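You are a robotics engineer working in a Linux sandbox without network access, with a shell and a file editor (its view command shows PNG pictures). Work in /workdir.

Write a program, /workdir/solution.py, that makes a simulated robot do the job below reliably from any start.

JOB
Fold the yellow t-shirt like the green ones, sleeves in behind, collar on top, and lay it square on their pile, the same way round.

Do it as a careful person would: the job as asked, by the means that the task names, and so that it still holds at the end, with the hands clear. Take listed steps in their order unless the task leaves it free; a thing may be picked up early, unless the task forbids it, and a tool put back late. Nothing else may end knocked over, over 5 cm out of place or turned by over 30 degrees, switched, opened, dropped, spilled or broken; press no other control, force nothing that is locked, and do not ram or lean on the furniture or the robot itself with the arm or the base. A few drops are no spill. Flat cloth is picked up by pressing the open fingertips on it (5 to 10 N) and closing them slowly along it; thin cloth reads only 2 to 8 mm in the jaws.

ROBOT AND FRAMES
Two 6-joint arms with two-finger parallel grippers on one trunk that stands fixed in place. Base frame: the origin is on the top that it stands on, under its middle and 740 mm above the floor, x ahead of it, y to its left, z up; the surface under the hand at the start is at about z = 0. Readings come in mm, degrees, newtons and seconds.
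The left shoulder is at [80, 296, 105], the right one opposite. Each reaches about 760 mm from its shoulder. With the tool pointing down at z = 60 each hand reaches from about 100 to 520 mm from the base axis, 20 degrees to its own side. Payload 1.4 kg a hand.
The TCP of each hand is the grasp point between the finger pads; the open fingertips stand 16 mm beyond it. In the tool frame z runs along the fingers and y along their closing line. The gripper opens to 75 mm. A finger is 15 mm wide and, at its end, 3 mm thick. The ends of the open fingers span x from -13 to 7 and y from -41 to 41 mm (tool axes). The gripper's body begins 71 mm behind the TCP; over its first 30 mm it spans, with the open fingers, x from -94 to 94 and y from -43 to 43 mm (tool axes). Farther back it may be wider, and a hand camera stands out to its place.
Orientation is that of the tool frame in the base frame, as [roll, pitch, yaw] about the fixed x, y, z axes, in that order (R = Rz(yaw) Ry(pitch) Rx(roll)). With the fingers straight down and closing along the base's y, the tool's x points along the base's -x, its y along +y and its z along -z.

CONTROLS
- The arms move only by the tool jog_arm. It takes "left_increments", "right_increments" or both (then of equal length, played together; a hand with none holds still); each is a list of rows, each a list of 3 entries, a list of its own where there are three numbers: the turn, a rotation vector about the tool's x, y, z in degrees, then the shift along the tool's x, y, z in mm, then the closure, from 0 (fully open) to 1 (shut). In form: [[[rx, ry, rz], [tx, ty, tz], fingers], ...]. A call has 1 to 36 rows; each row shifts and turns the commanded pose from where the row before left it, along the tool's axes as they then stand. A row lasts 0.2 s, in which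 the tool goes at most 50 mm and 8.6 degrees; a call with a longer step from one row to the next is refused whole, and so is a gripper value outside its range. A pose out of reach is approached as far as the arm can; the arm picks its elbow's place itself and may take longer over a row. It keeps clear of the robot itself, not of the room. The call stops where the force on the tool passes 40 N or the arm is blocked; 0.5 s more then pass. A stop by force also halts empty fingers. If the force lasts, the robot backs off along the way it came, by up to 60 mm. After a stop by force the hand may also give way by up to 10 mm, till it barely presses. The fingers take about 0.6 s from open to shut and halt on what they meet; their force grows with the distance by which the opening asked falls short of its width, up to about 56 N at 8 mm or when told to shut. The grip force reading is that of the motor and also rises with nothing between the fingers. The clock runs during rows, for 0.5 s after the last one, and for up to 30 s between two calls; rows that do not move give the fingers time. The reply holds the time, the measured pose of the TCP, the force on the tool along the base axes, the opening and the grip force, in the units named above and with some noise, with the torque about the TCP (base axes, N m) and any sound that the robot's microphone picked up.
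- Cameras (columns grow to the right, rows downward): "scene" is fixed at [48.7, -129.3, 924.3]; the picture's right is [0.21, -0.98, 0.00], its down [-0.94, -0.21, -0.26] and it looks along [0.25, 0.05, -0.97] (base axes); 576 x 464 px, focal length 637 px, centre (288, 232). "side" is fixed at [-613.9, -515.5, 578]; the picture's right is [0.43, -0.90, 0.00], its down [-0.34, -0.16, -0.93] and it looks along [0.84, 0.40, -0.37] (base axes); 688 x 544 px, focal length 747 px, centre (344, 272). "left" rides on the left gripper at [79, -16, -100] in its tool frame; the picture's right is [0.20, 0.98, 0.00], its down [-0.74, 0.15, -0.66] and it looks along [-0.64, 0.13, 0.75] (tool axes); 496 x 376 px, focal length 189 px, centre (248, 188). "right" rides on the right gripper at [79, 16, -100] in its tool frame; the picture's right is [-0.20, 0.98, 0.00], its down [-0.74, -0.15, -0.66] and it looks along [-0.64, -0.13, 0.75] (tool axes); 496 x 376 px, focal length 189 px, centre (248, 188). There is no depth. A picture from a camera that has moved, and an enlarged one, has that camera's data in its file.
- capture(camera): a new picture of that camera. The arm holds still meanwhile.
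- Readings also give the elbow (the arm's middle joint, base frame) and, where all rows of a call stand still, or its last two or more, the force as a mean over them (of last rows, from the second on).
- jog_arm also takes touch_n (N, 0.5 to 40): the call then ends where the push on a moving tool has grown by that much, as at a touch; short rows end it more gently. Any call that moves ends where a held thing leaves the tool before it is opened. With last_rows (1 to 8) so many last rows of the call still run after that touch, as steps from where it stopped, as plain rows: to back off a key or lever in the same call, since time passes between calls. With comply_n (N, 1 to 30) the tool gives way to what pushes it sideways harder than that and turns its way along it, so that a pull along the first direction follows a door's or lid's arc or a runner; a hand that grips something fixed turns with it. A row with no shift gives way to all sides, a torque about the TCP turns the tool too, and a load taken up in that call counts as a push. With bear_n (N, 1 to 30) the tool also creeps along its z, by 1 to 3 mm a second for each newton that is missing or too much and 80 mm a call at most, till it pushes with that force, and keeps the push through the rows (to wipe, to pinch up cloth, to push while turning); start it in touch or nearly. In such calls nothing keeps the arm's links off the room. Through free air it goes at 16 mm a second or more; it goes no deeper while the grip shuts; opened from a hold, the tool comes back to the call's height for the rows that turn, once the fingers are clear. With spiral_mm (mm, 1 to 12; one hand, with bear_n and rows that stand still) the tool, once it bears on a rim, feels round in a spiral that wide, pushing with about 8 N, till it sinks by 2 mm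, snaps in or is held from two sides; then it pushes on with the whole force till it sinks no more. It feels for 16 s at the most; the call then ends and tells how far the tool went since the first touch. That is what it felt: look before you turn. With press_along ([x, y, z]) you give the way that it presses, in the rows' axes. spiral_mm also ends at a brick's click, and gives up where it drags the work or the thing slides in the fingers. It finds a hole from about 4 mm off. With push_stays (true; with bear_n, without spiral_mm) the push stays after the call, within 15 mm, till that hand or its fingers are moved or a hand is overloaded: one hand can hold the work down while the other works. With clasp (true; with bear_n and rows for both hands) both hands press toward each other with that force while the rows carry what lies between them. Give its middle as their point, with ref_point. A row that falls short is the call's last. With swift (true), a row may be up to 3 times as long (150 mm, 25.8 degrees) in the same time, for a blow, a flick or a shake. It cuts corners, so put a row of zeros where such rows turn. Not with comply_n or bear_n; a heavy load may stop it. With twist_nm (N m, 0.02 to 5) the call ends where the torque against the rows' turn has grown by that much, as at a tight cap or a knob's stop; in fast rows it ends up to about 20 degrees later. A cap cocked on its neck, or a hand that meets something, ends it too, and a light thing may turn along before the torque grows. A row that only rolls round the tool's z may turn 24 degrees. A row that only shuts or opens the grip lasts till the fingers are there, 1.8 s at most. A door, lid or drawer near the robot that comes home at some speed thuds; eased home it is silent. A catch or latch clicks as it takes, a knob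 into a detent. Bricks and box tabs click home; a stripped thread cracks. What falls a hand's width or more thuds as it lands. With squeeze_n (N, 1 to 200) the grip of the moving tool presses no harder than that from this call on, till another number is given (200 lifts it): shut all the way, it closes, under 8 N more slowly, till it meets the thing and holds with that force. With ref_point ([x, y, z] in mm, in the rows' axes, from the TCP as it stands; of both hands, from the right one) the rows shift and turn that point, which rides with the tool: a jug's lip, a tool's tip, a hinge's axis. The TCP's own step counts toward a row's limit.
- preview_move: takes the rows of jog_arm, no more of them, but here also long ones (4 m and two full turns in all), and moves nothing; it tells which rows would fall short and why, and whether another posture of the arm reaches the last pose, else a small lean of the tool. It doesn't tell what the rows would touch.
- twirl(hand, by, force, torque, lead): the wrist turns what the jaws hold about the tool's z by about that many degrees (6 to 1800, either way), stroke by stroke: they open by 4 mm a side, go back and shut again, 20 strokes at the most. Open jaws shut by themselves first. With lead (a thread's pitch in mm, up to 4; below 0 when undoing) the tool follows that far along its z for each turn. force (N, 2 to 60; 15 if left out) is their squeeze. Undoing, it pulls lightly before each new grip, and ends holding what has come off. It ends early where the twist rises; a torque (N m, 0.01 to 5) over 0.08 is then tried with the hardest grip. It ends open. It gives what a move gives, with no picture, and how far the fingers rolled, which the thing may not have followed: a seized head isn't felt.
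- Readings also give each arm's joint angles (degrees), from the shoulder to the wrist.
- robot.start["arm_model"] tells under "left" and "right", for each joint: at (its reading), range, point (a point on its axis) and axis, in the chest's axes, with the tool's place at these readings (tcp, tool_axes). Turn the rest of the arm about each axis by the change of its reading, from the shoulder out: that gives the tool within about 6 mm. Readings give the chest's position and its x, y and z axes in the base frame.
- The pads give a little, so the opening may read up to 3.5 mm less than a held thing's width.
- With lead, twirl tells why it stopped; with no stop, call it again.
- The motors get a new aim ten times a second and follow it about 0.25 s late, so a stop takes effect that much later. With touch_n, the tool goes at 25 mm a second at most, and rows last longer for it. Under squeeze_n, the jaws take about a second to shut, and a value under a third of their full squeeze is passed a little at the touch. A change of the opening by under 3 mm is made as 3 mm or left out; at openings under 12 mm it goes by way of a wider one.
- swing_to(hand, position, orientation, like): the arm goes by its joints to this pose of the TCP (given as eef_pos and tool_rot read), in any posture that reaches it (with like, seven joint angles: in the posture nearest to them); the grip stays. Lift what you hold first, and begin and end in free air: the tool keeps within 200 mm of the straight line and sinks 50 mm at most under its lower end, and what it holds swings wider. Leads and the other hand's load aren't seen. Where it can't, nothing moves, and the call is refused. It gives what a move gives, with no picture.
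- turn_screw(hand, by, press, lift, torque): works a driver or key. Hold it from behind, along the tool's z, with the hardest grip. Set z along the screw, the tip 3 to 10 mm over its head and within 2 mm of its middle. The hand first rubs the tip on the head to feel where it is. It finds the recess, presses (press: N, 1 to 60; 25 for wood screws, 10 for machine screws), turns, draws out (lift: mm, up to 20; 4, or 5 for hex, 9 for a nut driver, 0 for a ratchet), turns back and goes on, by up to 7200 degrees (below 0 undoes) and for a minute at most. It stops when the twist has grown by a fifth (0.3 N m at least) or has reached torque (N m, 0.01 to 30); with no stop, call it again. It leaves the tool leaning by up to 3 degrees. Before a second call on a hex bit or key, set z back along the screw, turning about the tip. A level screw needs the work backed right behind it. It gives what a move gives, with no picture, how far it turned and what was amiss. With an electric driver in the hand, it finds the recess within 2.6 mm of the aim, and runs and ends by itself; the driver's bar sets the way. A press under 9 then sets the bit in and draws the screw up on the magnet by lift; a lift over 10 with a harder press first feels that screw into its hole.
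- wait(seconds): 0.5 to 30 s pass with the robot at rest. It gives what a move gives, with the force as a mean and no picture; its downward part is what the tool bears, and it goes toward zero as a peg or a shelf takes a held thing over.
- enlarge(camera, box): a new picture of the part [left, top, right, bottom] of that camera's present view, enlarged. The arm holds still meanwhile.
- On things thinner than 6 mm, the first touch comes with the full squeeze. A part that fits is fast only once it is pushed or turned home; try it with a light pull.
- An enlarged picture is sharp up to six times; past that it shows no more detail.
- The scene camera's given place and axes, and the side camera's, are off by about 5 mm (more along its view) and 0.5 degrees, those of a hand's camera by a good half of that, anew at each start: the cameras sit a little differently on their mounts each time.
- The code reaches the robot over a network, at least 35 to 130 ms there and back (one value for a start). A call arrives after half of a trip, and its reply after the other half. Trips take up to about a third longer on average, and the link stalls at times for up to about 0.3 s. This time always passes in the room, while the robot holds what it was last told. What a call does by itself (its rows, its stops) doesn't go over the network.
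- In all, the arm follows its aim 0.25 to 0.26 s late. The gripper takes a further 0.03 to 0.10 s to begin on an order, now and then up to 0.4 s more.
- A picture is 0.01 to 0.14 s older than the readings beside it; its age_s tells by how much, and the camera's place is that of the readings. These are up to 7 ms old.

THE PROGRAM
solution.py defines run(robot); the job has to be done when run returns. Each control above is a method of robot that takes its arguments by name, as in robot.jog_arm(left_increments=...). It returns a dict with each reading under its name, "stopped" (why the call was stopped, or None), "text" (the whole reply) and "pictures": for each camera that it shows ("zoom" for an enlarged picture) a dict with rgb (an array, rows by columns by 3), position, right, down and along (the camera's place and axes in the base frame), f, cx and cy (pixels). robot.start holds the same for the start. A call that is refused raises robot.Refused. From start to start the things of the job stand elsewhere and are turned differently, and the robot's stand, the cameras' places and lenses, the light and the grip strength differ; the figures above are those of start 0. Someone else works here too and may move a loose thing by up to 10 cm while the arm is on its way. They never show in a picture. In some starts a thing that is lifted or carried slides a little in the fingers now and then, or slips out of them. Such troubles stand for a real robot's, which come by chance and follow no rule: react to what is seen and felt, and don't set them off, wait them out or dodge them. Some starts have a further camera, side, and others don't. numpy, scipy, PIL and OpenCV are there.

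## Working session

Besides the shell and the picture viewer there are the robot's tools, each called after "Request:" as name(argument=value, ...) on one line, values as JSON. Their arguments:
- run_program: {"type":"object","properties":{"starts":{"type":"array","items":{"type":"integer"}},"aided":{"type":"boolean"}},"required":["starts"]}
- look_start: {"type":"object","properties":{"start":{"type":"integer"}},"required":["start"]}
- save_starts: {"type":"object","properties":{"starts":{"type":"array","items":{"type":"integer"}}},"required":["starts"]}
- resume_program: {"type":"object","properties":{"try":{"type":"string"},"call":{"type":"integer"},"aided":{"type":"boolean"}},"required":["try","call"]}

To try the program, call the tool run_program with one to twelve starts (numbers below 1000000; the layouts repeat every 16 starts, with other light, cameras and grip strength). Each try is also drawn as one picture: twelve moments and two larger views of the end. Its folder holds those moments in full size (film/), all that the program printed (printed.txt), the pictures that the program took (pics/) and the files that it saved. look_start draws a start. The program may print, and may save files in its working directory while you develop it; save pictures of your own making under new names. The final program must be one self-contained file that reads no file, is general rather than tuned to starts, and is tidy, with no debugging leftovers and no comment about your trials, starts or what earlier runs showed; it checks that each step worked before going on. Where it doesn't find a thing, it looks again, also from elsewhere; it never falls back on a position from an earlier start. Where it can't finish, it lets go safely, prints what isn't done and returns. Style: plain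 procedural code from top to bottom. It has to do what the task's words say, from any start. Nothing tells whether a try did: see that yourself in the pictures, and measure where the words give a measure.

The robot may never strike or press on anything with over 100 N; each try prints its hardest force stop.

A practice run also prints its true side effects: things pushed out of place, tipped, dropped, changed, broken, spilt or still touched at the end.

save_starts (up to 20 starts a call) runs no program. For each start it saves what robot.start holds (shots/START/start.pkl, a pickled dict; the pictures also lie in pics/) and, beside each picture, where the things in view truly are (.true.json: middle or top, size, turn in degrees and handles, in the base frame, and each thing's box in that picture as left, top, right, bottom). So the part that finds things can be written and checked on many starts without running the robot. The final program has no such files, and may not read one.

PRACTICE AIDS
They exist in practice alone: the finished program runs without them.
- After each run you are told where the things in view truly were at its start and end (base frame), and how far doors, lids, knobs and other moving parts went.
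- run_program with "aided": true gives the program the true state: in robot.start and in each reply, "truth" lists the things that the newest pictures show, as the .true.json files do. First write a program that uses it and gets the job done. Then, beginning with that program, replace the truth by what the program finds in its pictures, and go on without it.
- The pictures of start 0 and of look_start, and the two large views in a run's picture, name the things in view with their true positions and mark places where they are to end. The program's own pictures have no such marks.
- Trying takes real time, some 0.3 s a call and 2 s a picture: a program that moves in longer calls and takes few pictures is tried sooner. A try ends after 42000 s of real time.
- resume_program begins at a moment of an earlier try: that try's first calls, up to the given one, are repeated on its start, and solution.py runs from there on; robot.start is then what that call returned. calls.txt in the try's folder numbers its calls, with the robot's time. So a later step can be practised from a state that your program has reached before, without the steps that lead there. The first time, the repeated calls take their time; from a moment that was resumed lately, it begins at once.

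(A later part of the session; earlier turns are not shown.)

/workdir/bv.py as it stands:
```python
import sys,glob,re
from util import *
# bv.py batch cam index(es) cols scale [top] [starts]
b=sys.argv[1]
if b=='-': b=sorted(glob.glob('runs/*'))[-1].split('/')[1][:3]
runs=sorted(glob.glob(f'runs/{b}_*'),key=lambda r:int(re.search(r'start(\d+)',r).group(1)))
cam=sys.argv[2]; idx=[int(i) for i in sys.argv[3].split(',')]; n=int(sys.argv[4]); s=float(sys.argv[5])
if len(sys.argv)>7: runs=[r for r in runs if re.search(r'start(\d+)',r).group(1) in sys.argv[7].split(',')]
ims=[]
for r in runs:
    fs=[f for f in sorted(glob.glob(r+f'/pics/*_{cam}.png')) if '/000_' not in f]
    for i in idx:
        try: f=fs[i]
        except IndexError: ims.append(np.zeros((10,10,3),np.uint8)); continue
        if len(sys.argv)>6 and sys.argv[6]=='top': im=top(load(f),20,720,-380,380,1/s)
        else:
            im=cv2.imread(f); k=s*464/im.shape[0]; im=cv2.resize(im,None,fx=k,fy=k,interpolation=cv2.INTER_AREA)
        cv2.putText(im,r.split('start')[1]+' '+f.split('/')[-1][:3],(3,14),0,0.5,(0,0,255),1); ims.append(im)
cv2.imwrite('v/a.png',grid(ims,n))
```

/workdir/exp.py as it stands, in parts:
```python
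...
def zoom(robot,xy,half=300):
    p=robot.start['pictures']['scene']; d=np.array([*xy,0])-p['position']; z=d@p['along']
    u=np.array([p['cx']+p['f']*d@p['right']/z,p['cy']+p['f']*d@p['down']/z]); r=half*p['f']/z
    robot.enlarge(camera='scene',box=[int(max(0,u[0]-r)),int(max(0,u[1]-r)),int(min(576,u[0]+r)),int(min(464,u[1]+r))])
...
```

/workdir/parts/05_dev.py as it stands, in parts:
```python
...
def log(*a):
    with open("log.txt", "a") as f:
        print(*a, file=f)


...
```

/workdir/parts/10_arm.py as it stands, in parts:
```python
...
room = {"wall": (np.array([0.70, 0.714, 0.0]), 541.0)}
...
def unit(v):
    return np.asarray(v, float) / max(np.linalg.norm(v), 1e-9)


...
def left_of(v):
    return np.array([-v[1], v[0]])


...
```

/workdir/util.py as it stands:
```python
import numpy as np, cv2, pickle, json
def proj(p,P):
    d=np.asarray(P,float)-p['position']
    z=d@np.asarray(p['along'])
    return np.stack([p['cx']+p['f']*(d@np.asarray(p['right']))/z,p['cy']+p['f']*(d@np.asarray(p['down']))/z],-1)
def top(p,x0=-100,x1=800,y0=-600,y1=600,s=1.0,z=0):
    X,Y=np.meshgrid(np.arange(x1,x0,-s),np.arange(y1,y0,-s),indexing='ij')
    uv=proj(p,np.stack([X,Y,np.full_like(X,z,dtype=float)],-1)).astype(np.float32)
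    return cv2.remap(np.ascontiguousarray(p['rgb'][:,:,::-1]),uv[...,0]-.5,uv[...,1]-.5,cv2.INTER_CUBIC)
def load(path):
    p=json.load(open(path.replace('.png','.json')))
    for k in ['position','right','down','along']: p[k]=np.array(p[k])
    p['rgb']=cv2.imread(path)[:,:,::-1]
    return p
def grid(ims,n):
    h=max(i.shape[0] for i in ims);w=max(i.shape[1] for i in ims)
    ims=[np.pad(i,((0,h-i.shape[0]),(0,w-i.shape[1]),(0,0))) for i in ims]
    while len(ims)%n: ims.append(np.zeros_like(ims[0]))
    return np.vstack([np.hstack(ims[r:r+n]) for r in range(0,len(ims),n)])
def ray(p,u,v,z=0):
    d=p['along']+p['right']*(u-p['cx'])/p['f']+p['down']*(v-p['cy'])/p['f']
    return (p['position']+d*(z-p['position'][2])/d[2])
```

Request:
run_program(starts=[0,1,2,3,4,5,6,7,8,9,10,11], aided=true)

```text
start 0: the program ran to its end; ended at 13 s after 6 calls; force stops 0; side effects: fair tee is still touched; picture: runs/010_start0/film.png
truly, at the start (base frame, mm): yellow stamped t-shirt middle [228.0, -173.0, 30.0], its own corners (two of the hem, then the upper outer ends) [[195.0, -189.0, 2.0], [161.0, -141.0, 2.0], [174.0, -181.0, 23.0], [252.0, -148.0, 2.0]], the middle of its top edge [207.0, -104.0, 2.0], 21% lying open; folded green t-shirt middle [449.0, -400.0, 31.0], turned -61.0 degrees; folded green t-shirt middle [455.0, -392.0, 10.0], turned -63.0 degrees
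truly, at the end (base frame, mm): yellow stamped t-shirt middle [306.0, -112.0, 19.0], its own corners (two of the hem, then the upper outer ends) [[298.0, -42.0, 2.0], [312.0, -90.0, 25.0], [251.0, -274.0, 21.0], [391.0, 44.0, 1.0]], the middle of its top edge [221.0, -61.0, 2.0], 33% lying open; folded green t-shirt middle [455.0, -392.0, 10.0], turned -63.0 degrees; folded green t-shirt middle [449.0, -400.0, 31.0], turned -61.0 degrees

start 1: the program ran to its end; ended at 59 s after 23 calls; force stops 0; side effects: none; picture: runs/010_start1/film.png
truly, at the start (base frame, mm): yellow stamped t-shirt middle [228.0, -173.0, 30.0], its own corners (two of the hem, then the upper outer ends) [[195.0, -189.0, 2.0], [161.0, -141.0, 2.0], [174.0, -181.0, 23.0], [252.0, -148.0, 2.0]], the middle of its top edge [207.0, -104.0, 2.0], 21% lying open; folded green t-shirt middle [397.0, -492.0, 31.0], turned -24.0 degrees; folded green t-shirt middle [397.0, -480.0, 10.0], turned -27.0 degrees
truly, at the end (base frame, mm): yellow stamped t-shirt middle [342.0, 48.0, 6.0], its own corners (two of the hem, then the upper outer ends) [[360.0, 303.0, 2.0], [576.0, 107.0, 4.0], [401.0, -99.0, 2.0], [193.0, 123.0, 3.0]], the middle of its top edge [207.0, -99.0, 2.0], 86% lying open; folded green t-shirt middle [397.0, -492.0, 31.0], turned -24.0 degrees; folded green t-shirt middle [397.0, -480.0, 10.0], turned -27.0 degrees

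start 2: the program ran to its end; ended at 53 s after 16 calls; force stops 0; side effects: fair tee is still touched; picture: runs/010_start2/film.png
truly, at the start (base frame, mm): yellow stamped t-shirt middle [228.0, -173.0, 30.0], its own corners (two of the hem, then the upper outer ends) [[195.0, -189.0, 2.0], [161.0, -141.0, 2.0], [174.0, -181.0, 23.0], [252.0, -148.0, 2.0]], the middle of its top edge [207.0, -104.0, 2.0], 21% lying open; folded green t-shirt middle [500.0, -366.0, 31.0], turned -57.0 degrees; folded green t-shirt middle [508.0, -360.0, 10.0], turned -60.0 degrees
truly, at the end (base frame, mm): yellow stamped t-shirt middle [319.0, 25.0, 8.0], its own corners (two of the hem, then the upper outer ends) [[351.0, 252.0, 1.0], [584.0, 50.0, 7.0], [382.0, -209.0, 1.0], [105.0, 101.0, 19.0]], the middle of its top edge [245.0, -21.0, 2.0], 75% lying open; folded green t-shirt middle [508.0, -360.0, 10.0], turned -60.0 degrees; folded green t-shirt middle [500.0, -366.0, 31.0], turned -57.0 degrees

start 3: the program ran to its end; ended at 51 s after 27 calls; force stops 0; side effects: none; picture: runs/010_start3/film.png
truly, at the start (base frame, mm): yellow stamped t-shirt middle [228.0, -173.0, 30.0], its own corners (two of the hem, then the upper outer ends) [[195.0, -189.0, 2.0], [161.0, -141.0, 2.0], [174.0, -181.0, 23.0], [252.0, -148.0, 2.0]], the middle of its top edge [207.0, -104.0, 2.0], 21% lying open; folded green t-shirt middle [450.0, -426.0, 31.0], turned -71.0 degrees; folded green t-shirt middle [453.0, -417.0, 10.0], turned -73.0 degrees
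truly, at the end (base frame, mm): yellow stamped t-shirt middle [387.0, -77.0, 13.0], its own corners (two of the hem, then the upper outer ends) [[423.0, -13.0, 2.0], [586.0, 98.0, 2.0], [436.0, -115.0, 1.0], [227.0, -137.0, 1.0]], the middle of its top edge [307.0, -201.0, 4.0], 48% lying open; folded green t-shirt middle [450.0, -426.0, 31.0], turned -71.0 degrees; folded green t-shirt middle [453.0, -417.0, 10.0], turned -73.0 degrees

start 4: the program ran to its end; ended at 44 s after 17 calls; force stops 0; side effects: fair tee is still touched; picture: runs/010_start4/film.png
truly, at the start (base frame, mm): yellow stamped t-shirt middle [228.0, -173.0, 30.0], its own corners (two of the hem, then the upper outer ends) [[195.0, -189.0, 2.0], [161.0, -141.0, 2.0], [174.0, -181.0, 23.0], [252.0, -148.0, 2.0]], the middle of its top edge [207.0, -104.0, 2.0], 21% lying open; folded green t-shirt middle [472.0, -367.0, 31.0], turned -62.0 degrees; folded green t-shirt middle [478.0, -359.0, 10.0], turned -64.0 degrees
truly, at the end (base frame, mm): yellow stamped t-shirt middle [299.0, 23.0, 9.0], its own corners (two of the hem, then the upper outer ends) [[308.0, 253.0, 7.0], [550.0, 66.0, 8.0], [381.0, -197.0, 6.0], [102.0, 87.0, 8.0]], the middle of its top edge [237.0, -40.0, 2.0], 72% lying open; folded green t-shirt middle [478.0, -359.0, 10.0], turned -64.0 degrees; folded green t-shirt middle [472.0, -367.0, 31.0], turned -62.0 degrees

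start 5: the program ran to its end; ended at 39 s after 16 calls; force stops 0; side effects: fair tee is still touched; picture: runs/010_start5/film.png
truly, at the start (base frame, mm): yellow stamped t-shirt middle [228.0, -173.0, 30.0], its own corners (two of the hem, then the upper outer ends) [[195.0, -189.0, 2.0], [161.0, -141.0, 2.0], [174.0, -181.0, 23.0], [252.0, -148.0, 2.0]], the middle of its top edge [207.0, -104.0, 2.0], 21% lying open; folded green t-shirt middle [474.0, -321.0, 31.0], turned -73.0 degrees; folded green t-shirt middle [477.0, -312.0, 10.0], turned -76.0 degrees
truly, at the end (base frame, mm): yellow stamped t-shirt middle [291.0, 20.0, 7.0], its own corners (two of the hem, then the upper outer ends) [[297.0, 254.0, 1.0], [537.0, 87.0, 3.0], [384.0, -207.0, 1.0], [84.0, 89.0, 1.0]], the middle of its top edge [186.0, -80.0, 2.0], 81% lying open; folded green t-shirt middle [477.0, -312.0, 10.0], turned -76.0 degrees; folded green t-shirt middle [474.0, -321.0, 31.0], turned -73.0 degrees

start 6: the program ran to its end; ended at 47 s after 16 calls; force stops 0; side effects: fair tee is still touched; picture: runs/010_start6/film.png
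truly, at the start (base frame, mm): yellow stamped t-shirt middle [228.0, -173.0, 30.0], its own corners (two of the hem, then the upper outer ends) [[195.0, -189.0, 2.0], [161.0, -141.0, 2.0], [174.0, -181.0, 23.0], [252.0, -148.0, 2.0]], the middle of its top edge [207.0, -104.0, 2.0], 21% lying open; folded green t-shirt middle [525.0, -378.0, 31.0], turned -11.0 degrees; folded green t-shirt middle [524.0, -370.0, 10.0], turned -14.0 degrees
truly, at the end (base frame, mm): yellow stamped t-shirt middle [288.0, 33.0, 9.0], its own corners (two of the hem, then the upper outer ends) [[288.0, 253.0, 1.0], [546.0, 79.0, 4.0], [364.0, -198.0, 8.0], [132.0, 120.0, 12.0]], the middle of its top edge [202.0, -42.0, 2.0], 73% lying open; folded green t-shirt middle [524.0, -370.0, 10.0], turned -14.0 degrees; folded green t-shirt middle [525.0, -378.0, 31.0], turned -11.0 degrees

start 7: the program ran to its end; ended at 40 s after 16 calls; force stops 0; side effects: fair tee is still touched; picture: runs/010_start7/film.png
truly, at the start (base frame, mm): yellow stamped t-shirt middle [228.0, -173.0, 30.0], its own corners (two of the hem, then the upper outer ends) [[195.0, -189.0, 2.0], [161.0, -141.0, 2.0], [174.0, -181.0, 23.0], [252.0, -148.0, 2.0]], the middle of its top edge [207.0, -104.0, 2.0], 21% lying open; folded green t-shirt middle [406.0, -432.0, 31.0], turned -29.0 degrees; folded green t-shirt middle [404.0, -417.0, 10.0], turned -31.0 degrees
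truly, at the end (base frame, mm): yellow stamped t-shirt middle [309.0, 29.0, 6.0], its own corners (two of the hem, then the upper outer ends) [[324.0, 262.0, 2.0], [573.0, 77.0, 6.0], [403.0, -199.0, 7.0], [97.0, 105.0, 1.0]], the middle of its top edge [190.0, -89.0, 2.0], 85% lying open

start 8: the program ran to its end; ended at 62 s after 25 calls; force stops 0; side effects: none; picture: runs/010_start8/film.png
truly, at the start (base frame, mm): yellow stamped t-shirt middle [228.0, -173.0, 30.0], its own corners (two of the hem, then the upper outer ends) [[195.0, -189.0, 2.0], [161.0, -141.0, 2.0], [174.0, -181.0, 23.0], [252.0, -148.0, 2.0]], the middle of its top edge [207.0, -104.0, 2.0], 21% lying open; folded green t-shirt middle [475.0, -325.0, 31.0], turned -52.0 degrees; folded green t-shirt middle [485.0, -320.0, 10.0], turned -54.0 degrees
truly, at the end (base frame, mm): yellow stamped t-shirt middle [319.0, 46.0, 6.0], its own corners (two of the hem, then the upper outer ends) [[365.0, 285.0, 10.0], [562.0, 98.0, 16.0], [305.0, -136.0, 21.0], [165.0, 59.0, 1.0]], the middle of its top edge [182.0, -80.0, 4.0], 82% lying open; folded green t-shirt middle [475.0, -325.0, 31.0], turned -52.0 degrees; folded green t-shirt middle [485.0, -320.0, 10.0], turned -54.0 degrees

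start 9: the program ran to its end; ended at 60 s after 23 calls; force stops 0; side effects: none; picture: runs/010_start9/film.png
truly, at the start (base frame, mm): yellow stamped t-shirt middle [228.0, -173.0, 30.0], its own corners (two of the hem, then the upper outer ends) [[195.0, -189.0, 2.0], [161.0, -141.0, 2.0], [174.0, -181.0, 23.0], [252.0, -148.0, 2.0]], the middle of its top edge [207.0, -104.0, 2.0], 21% lying open; folded green t-shirt middle [524.0, -372.0, 31.0], turned -68.0 degrees; folded green t-shirt middle [528.0, -362.0, 10.0], turned -71.0 degrees
truly, at the end (base frame, mm): yellow stamped t-shirt middle [325.0, 51.0, 7.0], its own corners (two of the hem, then the upper outer ends) [[362.0, 309.0, 2.0], [583.0, 108.0, 2.0], [395.0, -127.0, 14.0], [176.0, 77.0, 1.0]], the middle of its top edge [189.0, -87.0, 2.0], 84% lying open

start 10: the program ran to its end; ended at 61 s after 23 calls; force stops 0; side effects: none; picture: runs/010_start10/film.png
truly, at the start (base frame, mm): yellow stamped t-shirt middle [228.0, -173.0, 30.0], its own corners (two of the hem, then the upper outer ends) [[195.0, -189.0, 2.0], [161.0, -141.0, 2.0], [174.0, -181.0, 23.0], [252.0, -148.0, 2.0]], the middle of its top edge [207.0, -104.0, 2.0], 21% lying open; folded green t-shirt middle [470.0, -387.0, 31.0], turned -26.0 degrees; folded green t-shirt middle [469.0, -374.0, 10.0], turned -28.0 degrees
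truly, at the end (base frame, mm): yellow stamped t-shirt middle [320.0, 53.0, 7.0], its own corners (two of the hem, then the upper outer ends) [[365.0, 307.0, 2.0], [555.0, 100.0, 11.0], [390.0, -144.0, 2.0], [144.0, 139.0, 1.0]], the middle of its top edge [175.0, -75.0, 2.0], 83% lying open; folded green t-shirt middle [470.0, -387.0, 31.0], turned -26.0 degrees; folded green t-shirt middle [469.0, -374.0, 10.0], turned -28.0 degrees

start 11: the program ran to its end; ended at 38 s after 16 calls; force stops 0; side effects: fair tee is still touched; picture: runs/010_start11/film.png
truly, at the start (base frame, mm): yellow stamped t-shirt middle [228.0, -173.0, 30.0], its own corners (two of the hem, then the upper outer ends) [[195.0, -189.0, 2.0], [161.0, -141.0, 2.0], [174.0, -181.0, 23.0], [252.0, -148.0, 2.0]], the middle of its top edge [207.0, -104.0, 2.0], 21% lying open; folded green t-shirt middle [469.0, -441.0, 31.0], turned -32.0 degrees; folded green t-shirt middle [468.0, -425.0, 10.0], turned -35.0 degrees
truly, at the end (base frame, mm): yellow stamped t-shirt middle [307.0, 19.0, 7.0], its own corners (two of the hem, then the upper outer ends) [[325.0, 254.0, 3.0], [572.0, 59.0, 2.0], [390.0, -211.0, 1.0], [90.0, 94.0, 7.0]], the middle of its top edge [220.0, -58.0, 2.0], 77% lying open
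```

```bash
cd /workdir && for k in 1 2 4 5 9 10; do echo == $k; grep -v truth runs/010_start$k/log.txt | cut -c1-230 | tail -7; done; python3 bv.py - zoom -1 4 0.8
```

```text
== 1
laid 34.7 l [81. 80. 21.] e[-3.  8.  1.] fz 3.1 gap 2.3/49.6 r [ 360. -218.   13.] e[-17.  -3.  -7.] fz -1.0 gap 2.3/50.1
pinch 46.8 l [361. 228.   2.] e[ 4.  2. 16.] fz 9.7 gap 3.0/49.7 r [515.  42.   7.] e[ 1. 11. 32.] fz 4.3 gap 3.0/49.2
REACH right -2.6 [490.   9. 115.  21.   0. 120.   1.]
hem 50.4 l [117.  17. 475.] e[ 7. -0. -5.] fz -6.6 gap 3.0/49.9 r [ 306. -171.  480.] e[-2.  5.  0.] fz -6.0 gap 2.8/48.9
REACH right -3.5 [563.  85.  12.  26.   0. 120.   1.]
laid 53.4 l [362. 279.  15.] e[-4.  1.  3.] fz 4.0 gap 3.0/50.3 r [552.  82.  17.] e[-11.  -3.   5.] fz 2.1 gap 2.8/48.8
REACH right -3.5 [563.  85.  72.  29.   0. 120.   1.]
== 2
pinch 11.6 r [ 167. -179.   23.] e[-1.  4.  6.] fz 4.6 gap 2.1/52.9
drag 17.5 r [ 240. -272.   26.] e[-10.   3.   1.] fz -0.2 gap 2.1/53.1
pinch 33.7 l [386.  52.   4.] e[-4. -1. 22.] fz 7.6 gap 6.3/5.3
wide 38.0 l [322. 323. 354.] e[ 0. -5. -6.] fz -6.2 gap 3.1/52.5 r [613.  30. 359.] e[ -1. -11.  -1.] fz -9.2 gap 2.1/52.9
laid 40.7 l [83. 80. 21.] e[-1.  8.  1.] fz 3.9 gap 3.1/52.7 r [ 362. -214.   15.] e[-15.   1.  -5.] fz 1.0 gap 2.1/52.5
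pinch 53.3 l [355. 227.   1.] e[ 0.  2. 15.] fz 9.8 gap 2.8/51.3 r [542.  30.   3.] e[12.  1. 29.] fz 8.3 gap 0.0/36.6
== 4
pinch 11.8 r [ 167. -182.   22.] e[-1.  1.  5.] fz 3.7 gap 2.6/26.0
drag 17.6 r [ 241. -276.   25.] e[-9. -1.  0.] fz 2.3 gap 2.6/25.0
STOP stopped in row 7 (left hand): the held thing left the tool; the commanded pose is now the measured one [] [([231.0, 126.0, 4.0], [0.4, 0.3, 3.1])]
pinch 24.3 l [231. 126.   5.] e[-1. -0.  0.] fz 1.4 gap 7.3/1.6
wide 28.5 l [318. 319. 355.] e[-4. -9. -5.] fz -0.5 gap 3.9/53.9 r [618.  36. 352.] e[ 4. -5. -8.] fz 5.0 gap 2.6/25.2
laid 31.1 l [82. 78. 26.] e[-3.  7.  6.] fz 2.8 gap 3.6/53.8 r [ 364. -214.   13.] e[-13.   2.  -7.] fz 2.1 gap 2.6/24.2
pinch 43.5 l [320. 231.   2.] e[ 3.  3. 14.] fz 9.9 gap 2.9/52.6 r [509.  37.  -4.] e[12.  2. 21.] fz 6.6 gap 0.0/39.6
== 5
pinch 7.1 r [ 167. -182.   23.] e[-1.  1.  6.] fz 4.0 gap 2.4/50.5
drag 12.9 r [ 236. -271.   24.] e[-14.   4.  -1.] fz -0.1 gap 2.0/49.2
pinch 19.3 l [350. 144.   2.] e[ 0. -0. 17.] fz 10.6 gap 3.2/58.6
wide 23.6 l [323. 325. 357.] e[ 1. -3. -3.] fz -4.5 gap 3.2/59.1 r [611.  33. 351.] e[-4. -9. -9.] fz -7.7 gap 2.0/49.8
laid 26.2 l [84. 79. 26.] e[-0.  7.  6.] fz 3.0 gap 2.8/58.8 r [ 359. -215.    9.] e[-18.   1. -11.] fz -2.0 gap 2.0/49.0
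pinch 39.0 l [302. 234.   2.] e[-2.  3. 14.] fz 9.2 gap 2.8/59.2 r [496.  64.   6.] e[ 8.  3. 31.] fz 7.0 gap 0.0/45.2
== 9
drag 17.7 r [ 237. -275.   25.] e[-13.   0.   0.] fz 0.7 gap 2.2/21.0
pinch 24.0 l [300. 153.   2.] e[-1. -5. 15.] fz 9.5 gap 2.6/39.0
wide 28.3 l [317. 324. 350.] e[ -5.  -5. -10.] fz -8.1 gap 2.6/39.2 r [612.  35. 343.] e[ -3.  -7. -17.] fz -7.1 gap 2.2/20.4
laid 31.0 l [83. 77. 23.] e[-2.  6.  3.] fz 3.8 gap 2.2/38.5 r [ 368. -218.   14.] e[-9. -3. -6.] fz 0.5 gap 2.2/20.5
pinch 47.4 l [381. 219.   0.] e[-3. -1. 16.] fz 7.9 gap 7.0/6.6 r [558.  36.   1.] e[13. 10. 27.] fz 7.8 gap 2.6/47.4
hem 51.1 l [122.  15. 476.] e[11. -2. -4.] fz -8.0 gap 3.7/56.0 r [ 299. -168.  484.] e[-9.  8.  4.] fz -8.9 gap 2.6/46.2
laid 54.2 l [367. 276.  19.] e[ 0. -2.  7.] fz 3.5 gap 3.3/55.9 r [545.  87.  16.] e[-18.   2.   4.] fz 2.8 gap 2.6/46.4
== 10
drag 17.6 r [ 240. -273.   26.] e[-10.   2.   1.] fz 1.0 gap 2.2/27.0
pinch 24.2 l [386.  27.   5.] e[-4. -3. 24.] fz 11.5 gap 3.4/44.5
wide 28.4 l [322. 326. 357.] e[-0. -3. -3.] fz -1.4 gap 3.1/43.2 r [611.  35. 349.] e[ -4.  -6. -11.] fz -8.1 gap 2.2/26.9
laid 31.0 l [82. 80. 25.] e[-2.  9.  5.] fz 3.4 gap 3.1/43.3 r [ 359. -215.   11.] e[-18.   1.  -9.] fz 0.4 gap 2.2/27.2
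pinch 48.1 l [308. 224.   1.] e[-3.  1. 13.] fz 10.3 gap 2.5/53.9 r [510.  38.   6.] e[10.  2. 31.] fz 4.9 gap 1.6/56.0
hem 51.5 l [115.  17. 471.] e[-0.  4. -9.] fz -8.3 gap 2.2/52.0 r [ 300. -173.  478.] e[-4. -2. -2.] fz 7.5 gap 1.6/56.4
laid 55.0 l [360. 276.  16.] e[-10.   2.   4.] fz 2.9 gap 2.2/51.2 r [552.  76.  15.] e[ -8. -13.   3.] fz -1.3 gap 1.6/56.0
```

View /workdir/v/a.png

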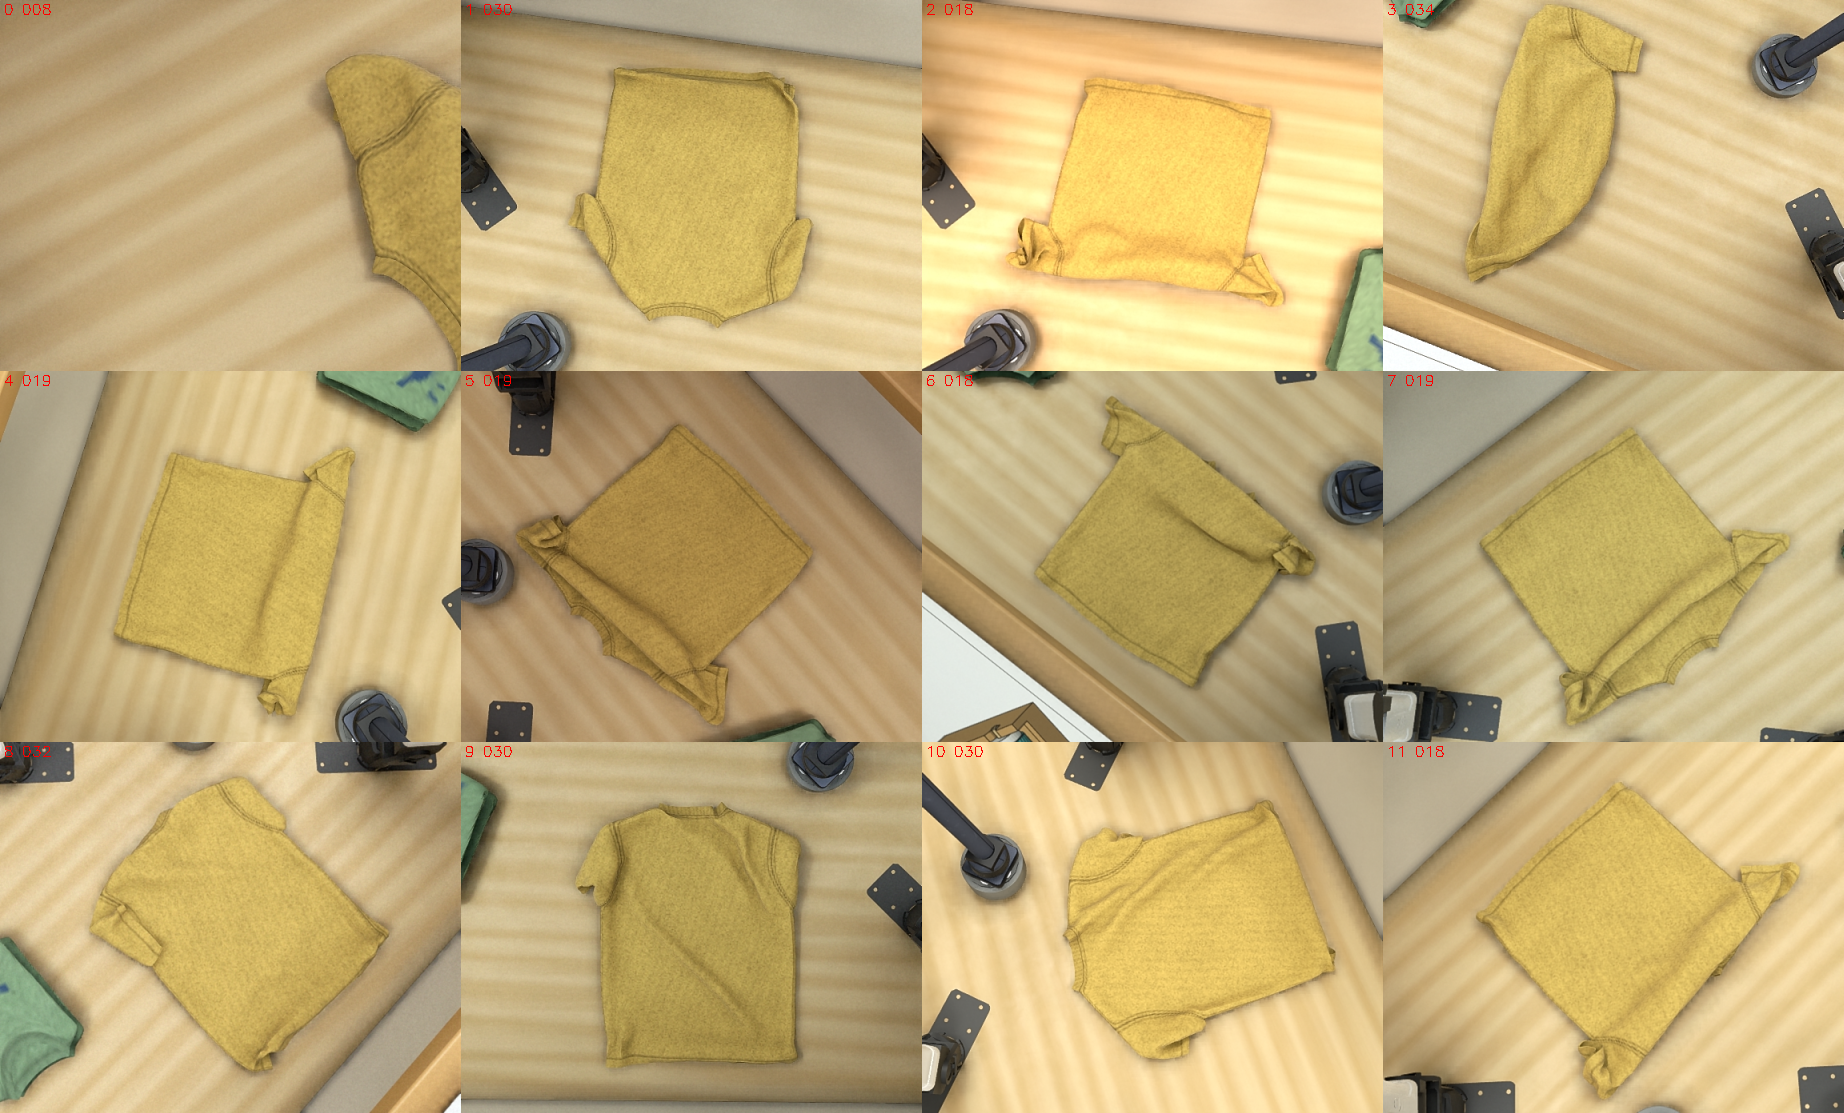

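```bash
cd /workdir && ls runs/010_start5/film | head -30; cat bv.py pv.py util.py; for k in 2 4 5 6 7 11; do tail -1 runs/010_start$k/log.txt; done
```

```text
00_0s.png
01_7s.png
02_13s.png
03_13s.png
04_13s.png
05_19s.png
06_26s.png
07_31s.png
08_31s.png
09_31s.png
10_39s.png
11_39s.png
import sys,glob,re
from util import *
# bv.py batch cam index(es) cols scale [top] [starts]
b=sys.argv[1]
if b=='-': b=sorted(glob.glob('runs/*'))[-1].split('/')[1][:3]
runs=sorted(glob.glob(f'runs/{b}_*'),key=lambda r:int(re.search(r'start(\d+)',r).group(1)))
cam=sys.argv[2]; idx=[int(i) for i in sys.argv[3].split(',')]; n=int(sys.argv[4]); s=float(sys.argv[5])
if len(sys.argv)>7: runs=[r for r in runs if re.search(r'start(\d+)',r).group(1) in sys.argv[7].split(',')]
ims=[]
for r in runs:
    fs=[f for f in sorted(glob.glob(r+f'/pics/*_{cam}.png')) if '/000_' not in f]
    for i in idx:
        try: f=fs[i]
        except IndexError: ims.append(np.zeros((10,10,3),np.uint8)); continue
        if len(sys.argv)>6 and sys.argv[6]=='top': im=top(load(f),20,720,-380,380,1/s)
        else:
            im=cv2.imread(f); k=s*464/im.shape[0]; im=cv2.resize(im,None,fx=k,fy=k,interpolation=cv2.INTER_AREA)
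        cv2.putText(im,r.split('start')[1]+' '+f.split('/')[-1][:3],(3,14),0,0.5,(0,0,255),1); ims.append(im)
cv2.imwrite('v/a.png',grid(ims,n))
import sys,glob
from util import *
# pv.py run [filter] [cols] [scale]
run=sorted(glob.glob('runs/*'))[-1] if sys.argv[1]=='-' else glob.glob(f'runs/{sys.argv[1]}*')[0]
flt=sys.argv[2].split(',') if len(sys.argv)>2 else ['']
n=int(sys.argv[3]) if len(sys.argv)>3 else 3
s=float(sys.argv[4]) if len(sys.argv)>4 else 1
fs=[f for f in sorted(glob.glob(run+'/pics/*.png')) if '/000_' not in f and any(k in f.split('/')[-1] for k in flt)]
ims=[]
for f in fs:
    im=cv2.imread(f); k=s*464/im.shape[0]
    im=cv2.resize(im,None,fx=k,fy=k,interpolation=cv2.INTER_AREA)
    cv2.putText(im,f.split('/')[-1][:-4],(3,14),0,0.5,(0,0,255),1); ims.append(im)
cv2.imwrite('v/a.png',grid(ims,n)); print(run,len(fs))
import numpy as np, cv2, pickle, json
def proj(p,P):
    d=np.asarray(P,float)-p['position']
    z=d@np.asarray(p['along'])
    return np.stack([p['cx']+p['f']*(d@np.asarray(p['right']))/z,p['cy']+p['f']*(d@np.asarray(p['down']))/z],-1)
def top(p,x0=-100,x1=800,y0=-600,y1=600,s=1.0,z=0):
    X,Y=np.meshgrid(np.arange(x1,x0,-s),np.arange(y1,y0,-s),indexing='ij')
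    uv=proj(p,np.stack([X,Y,np.full_like(X,z,dtype=float)],-1)).astype(np.float32)
    return cv2.remap(np.ascontiguousarray(p['rgb'][:,:,::-1]),uv[...,0]-.5,uv[...,1]-.5,cv2.INTER_CUBIC)
def load(path):
    p=json.load(open(path.replace('.png','.json')))
    for k in ['position','right','down','along']: p[k]=np.array(p[k])
    p['rgb']=cv2.imread(path)[:,:,::-1]
    return p
def grid(ims,n):
    h=max(i.shape[0] for i in ims);w=max(i.shape[1] for i in ims)
    ims=[np.pad(i,((0,h-i.shape[0]),(0,w-i.shape[1]),(0,0))) for i in ims]
    while len(ims)%n: ims.append(np.zeros_like(ims[0]))
    return np.vstack([np.hstack(ims[r:r+n]) for r in range(0,len(ims),n)])
def ray(p,u,v,z=0):
    d=p['along']+p['right']*(u-p['cx'])/p['f']+p['down']*(v-p['cy'])/p['f']
    return (p['position']+d*(z-p['position'][2])/d[2])
pinch 53.3 l [355. 227.   1.] e[ 0.  2. 15.] fz 9.8 gap 2.8/51.3 r [542.  30.   3.] e[12.  1. 29.] fz 8.3 gap 0.0/36.6
pinch 43.5 l [320. 231.   2.] e[ 3.  3. 14.] fz 9.9 gap 2.9/52.6 r [509.  37.  -4.] e[12.  2. 21.] fz 6.6 gap 0.0/39.6
pinch 39.0 l [302. 234.   2.] e[-2.  3. 14.] fz 9.2 gap 2.8/59.2 r [496.  64.   6.] e[ 8.  3. 31.] fz 7.0 gap 0.0/45.2
pinch 47.3 l [299. 233.   1.] e[-1. -1. 13.] fz 10.3 gap 3.2/57.4 r [506.  56.   5.] e[10.  3. 30.] fz 10.6 gap 0.0/25.9
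pinch 40.2 l [335. 244.   3.] e[ 3.  4. 15.] fz 10.7 gap 3.0/56.8 r [535.  53.   7.] e[15.  5. 33.] fz 5.7 gap 0.0/40.0
pinch 38.4 l [336. 227.   2.] e[ 2.  1. 15.] fz 9.2 gap 3.2/39.0 r [527.  38.   1.] e[ 9.  1. 27.] fz 3.7 gap 0.0/41.8
```

View /workdir/runs/010_start5/film.png

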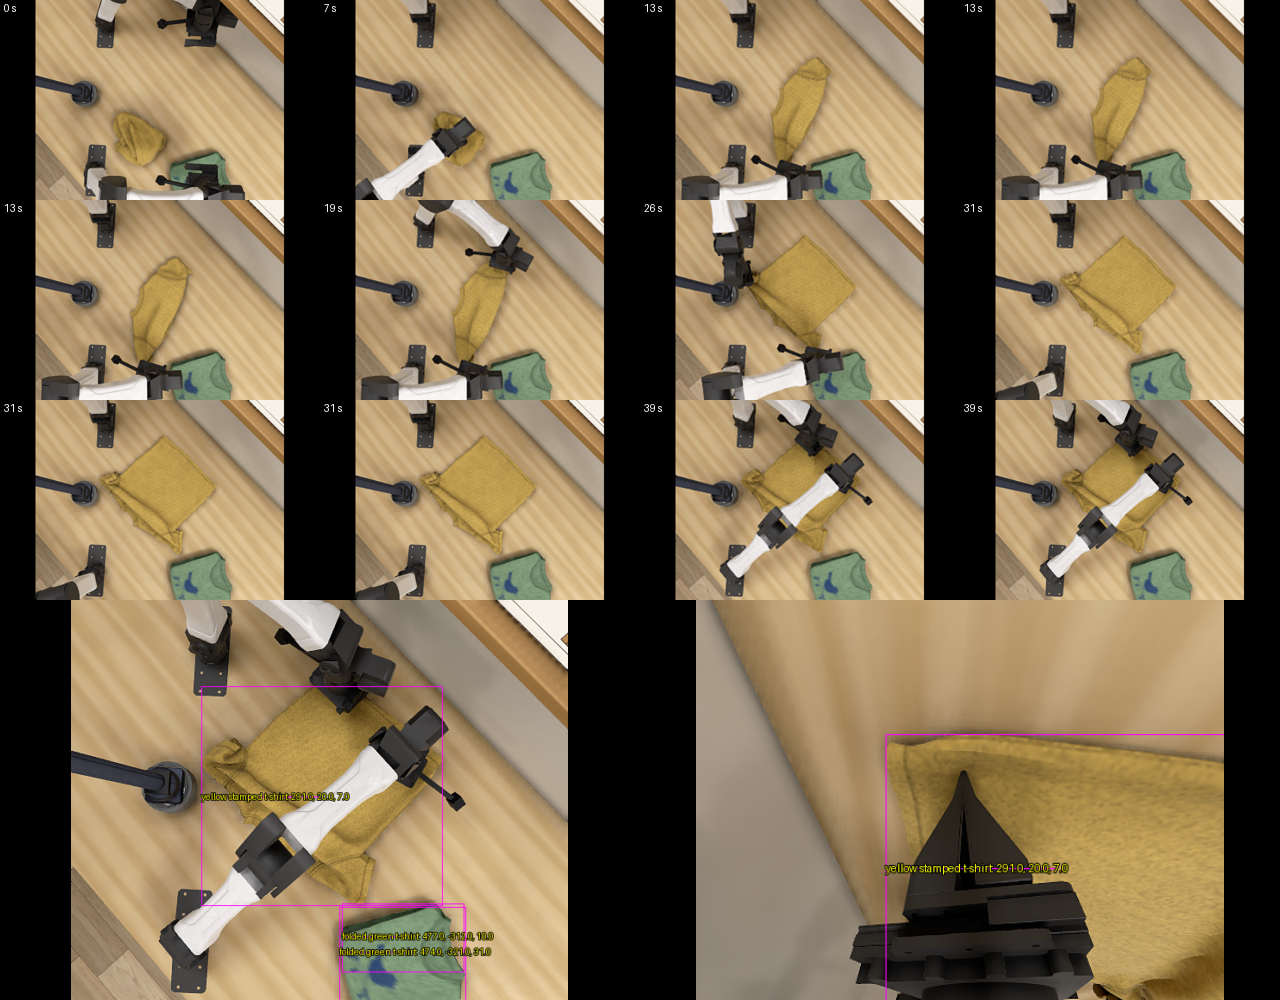

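```bash
cd /workdir && cat > s1.py <<'E'
import glob
from util import *
ims=[]
for k in [2,5,6,10]:
  for f in [sorted(glob.glob(f'runs/010_start{k}/pics/*zoom.png'))[-1]]:
    p=load(f); t=top(p,20,680,-330,400,2.0).astype(np.float32)
    t=cv2.GaussianBlur(t,(0,0),0.8)+4
    B,G,R=[np.log(t[...,i]) for i in range(3)]
    s=(G-B)-0.6*(R-G)
    ims.append(np.clip(t,0,255).astype(np.uint8)); ims.append(cv2.applyColorMap(np.clip(s*300,0,255).astype(np.uint8),cv2.COLORMAP_TURBO))
for k in [12,14]:
    p=load(f'shots/{k}/pics/000_scene.png'); t=top(p,20,680,-430,300,2.0).astype(np.float32)
    t=cv2.GaussianBlur(t,(0,0),0.8)+4
    B,G,R=[np.log(t[...,i]) for i in range(3)]
    s=(G-B)-0.6*(R-G)
    ims.append(np.clip(t,0,255).astype(np.uint8)); ims.append(cv2.applyColorMap(np.clip(s*300,0,255).astype(np.uint8),cv2.COLORMAP_TURBO))
cv2.imwrite('v/a.png',grid(ims,4))
E
python3 s1.py; python3 - <<'E'
import json,glob
for k in range(16):
    t=json.load(open(f'/workdir/shots/{k}/pics/000_right.true.json'))
    t=t if isinstance(t,list) else t.get('things',t)
    g=[x for x in t if 'green' in x['name']]
    if k==0: print(g[0])
    print(k,[(x.get('middle') or x.get('center'),x.get('turn') or x.get('yaw')) for x in g][:1],end='; ')
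E
```

```text
{'name': 'folded green t-shirt', 'centre': [449.0, -400.0, 31.0], 'size': [189.0, 229.0, 21.0], 'yaw': -61.0, 'tilt': 0, 'foot_top_z': [21.0, 42.0], 'box': [59, 51, 271, 230]}
0 [(None, -61.0)]; 1 [(None, -24.0)]; 2 [(None, -57.0)]; 3 [(None, -71.0)]; 4 [(None, -62.0)]; 5 [(None, -73.0)]; 6 [(None, -11.0)]; 7 [(None, -29.0)]; 8 [(None, -52.0)]; 9 [(None, -68.0)]; 10 [(None, -26.0)]; 11 [(None, -32.0)]; 12 [(None, -45.0)]; 13 [(None, -41.0)]; 14 [(None, -75.0)]; 15 [(None, -40.0)]; 
```

View /workdir/v/a.png

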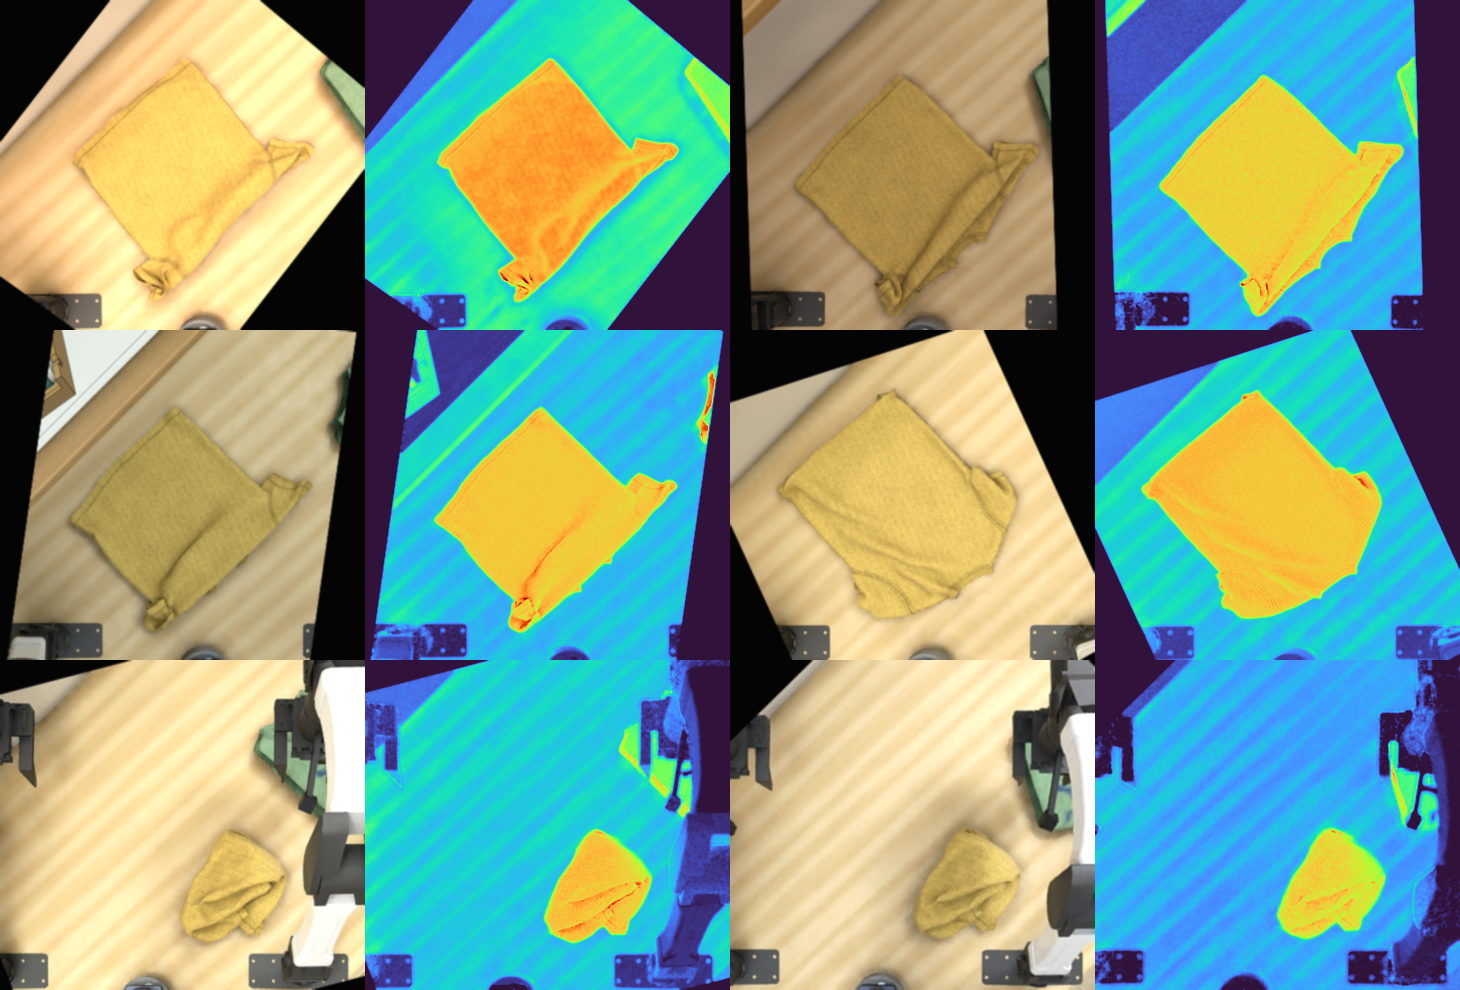

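```bash
cd /workdir && cat > parts/30_sight.py <<'E'


# ---------------------------------------------------------------- seeing
# Pictures are redrawn as seen from straight above, on one grid over the table.

CELL = 2.0
GRID = np.stack(np.meshgrid(np.arange(-160.0, 800.0, CELL), np.arange(-760.0, 620.0, CELL), indexing="ij"), -1)


def project(picture, points):
    """Pixel (column, row) and depth of points (..., 3)."""
    d = np.asarray(points, float) - picture["position"]
    depth = d @ np.asarray(picture["along"], float)
    scale = picture["f"] / np.maximum(depth, 1.0)
    return np.stack([picture["cx"] + scale * (d @ np.asarray(picture["right"], float)),
                     picture["cy"] + scale * (d @ np.asarray(picture["down"], float))], -1), depth


def sample(picture, xy, z):
    """The picture's colours at places (rows, columns, 2) of a level plane, and which of them it shows."""
    pixels, depth = project(picture, np.concatenate([xy, np.full(xy.shape[:2] + (1,), float(z))], -1))
    rgb = np.asarray(picture["rgb"], np.float32)
    shown = (depth > 20.0) & (pixels > 1.0).all(-1) & (pixels < np.array(rgb.shape[1::-1]) - 1.0).all(-1)
    pixels = np.clip(pixels - 0.5, -5.0, 5000.0).astype(np.float32)
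    return cv2.remap(cv2.GaussianBlur(rgb, (0, 0), 0.8), pixels[..., 0], pixels[..., 1], cv2.INTER_LINEAR), shown


def tints(colours):
    """How yellow and how green colours are, whatever their brightness."""
    r, g, b = np.moveaxis(np.log(colours + 4.0), -1, 0)
    return (g - b) - 0.6 * (r - g), g - r


def largest_patch(mask):
    labels, count = ndimage.label(ndimage.binary_opening(mask, iterations=1))
    if not count:
        return np.zeros_like(mask)
    return ndimage.binary_fill_holes(labels == 1 + np.argmax(np.bincount(labels.ravel())[1:]))


def yellow_mask(colours, shown):
    """Where the yellow cloth is, told from the bare table round it."""
    yellow, green = tints(colours)
    lit = shown & (colours.max(-1) > 0.3 * np.percentile(colours.max(-1)[shown], 80))
    warm = lit & (green < -0.03)
    if warm.sum() < 200:
        return np.zeros_like(shown)
    table, cloth = np.percentile(yellow[warm], [20.0, 99.0])
    if cloth - table < 0.2:
        return np.zeros_like(shown)
    for _ in range(3):
        mask = largest_patch(shown & (green < 0.0) & (colours.max(-1) > 25.0) & (yellow > 0.5 * (table + cloth)))
        rim = ndimage.binary_dilation(mask, iterations=12) & ~ndimage.binary_dilation(mask, iterations=3) & warm
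        if mask.sum() < 50 or rim.sum() < 50:
            break
        table, cloth = np.median(yellow[rim]), np.median(yellow[mask])
    return mask


def outline_of(mask, places=GRID):
    contour = max(cv2.findContours(mask.astype(np.uint8), cv2.RETR_EXTERNAL, cv2.CHAIN_APPROX_NONE)[0], key=len)[:, 0]
    return places[contour[:, 1], contour[:, 0]]


def on_table(xy):
    normal, wall = room["wall"]
    return (xy @ normal[:2] < wall - 3.0) & (xy @ normal[:2] > -240.0)


def shirt_in(picture, z=4.0):
    colours, shown = sample(picture, GRID, z)
    mask = yellow_mask(colours, shown & on_table(GRID))
    if mask.sum() * CELL ** 2 < 4000.0:
        return None
    return {"mask": mask, "colours": colours, "points": GRID[mask], "outline": outline_of(mask), "area": mask.sum() * CELL ** 2}


def edges_along(points, origin, axis, stations):
    """The cloth's right and left edges (offsets to the left of an axis) at stations along that axis."""
    along, across = (points - origin) @ axis, (points - origin) @ left_of(axis)
    slices = [across[np.abs(along - v) <= 2.5] for v in stations]
    return np.array([(s.min(), s.max()) if len(s) else (np.nan, np.nan) for s in slices])


def body_frame(shirt, axis):
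    """The middle of the hem, the direction to the collar, the width and the length of a shirt that lies flat."""
    points = shirt["points"]
    hem = points.mean(0)
    for _ in range(3):
        hem = hem + axis * np.percentile((points - hem) @ axis, 1.0)
        stations = np.arange(35.0, 230.0, 8.0)
        edges = edges_along(points, hem, axis, stations)
        seen = np.isfinite(edges[:, 0])
        slope, offset = np.polyfit(stations[seen], edges[seen].mean(1), 1)
        hem, axis = hem + offset * left_of(axis), unit(axis + slope * left_of(axis))
    ends = edges_along(points, hem, -left_of(axis), np.arange(-60.0, 61.0, 10.0))
    start = np.nanmedian(ends[:, 0])
    return {"hem": hem + start * axis, "axis": axis, "width": np.nanmedian(edges[:, 1] - edges[:, 0]) + CELL,
            "length": np.nanpercentile(ends[:, 1], 75) - start + CELL}
E
cat > s2.py <<'E'
import glob,re,sys
from util import *
g={}; exec(''.join(open(f).read() for f in sorted(glob.glob('parts/[0-8]*.py'))),g)
ims=[]
for k in [1,8,9,10]:
    f=sorted(glob.glob(f'runs/010_start{k}/pics/*scene.png'))[-1]
    p=load(f); s=g['shirt_in'](p); b=g['body_frame'](s,-np.array([.7,.714]))
    print(k,{a:np.round(v,2) for a,v in b.items()},s['area'])
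    im=s['colours'][...,::-1].astype(np.uint8).copy()
    px=lambda q:tuple(int(v) for v in ((q-g['GRID'][0,0])/2)[::-1])
    for q in s['outline']: im[px(q)[::-1]]=(0,0,255)
    cv2.line(im,px(b['hem']),px(b['hem']+b['axis']*b['length']),(255,0,0))
    ims.append(im[80:420,230:600][::-1,::-1])
cv2.imwrite('v/a.png',grid(ims,4))
E
python3 s2.py; tail -3 runs/010_start9/calls.txt | cut -c1-150; tail -3 runs/010_start1/calls.txt | cut -c1-150
```

```text
1 {'hem': array([475.45, 192.7 ]), 'axis': array([-0.67, -0.75]), 'width': np.float64(317.62), 'length': np.float64(415.14)} 125860.0
8 {'hem': array([468.06, 177.06]), 'axis': array([-0.75, -0.66]), 'width': np.float64(315.26), 'length': np.float64(398.96)} 124280.0
9 {'hem': array([476.9 , 209.42]), 'axis': array([-0.69, -0.72]), 'width': np.float64(313.31), 'length': np.float64(413.45)} 127504.0
10 {'hem': array([466.72, 191.86]), 'axis': array([-0.73, -0.68]), 'width': np.float64(307.79), 'length': np.float64(403.51)} 124512.0
21 59.5 s jog_arm
22 59.5 s capture
23 59.6 s enlarge
21 58.7 s jog_arm
22 58.7 s capture
23 58.8 s enlarge
```

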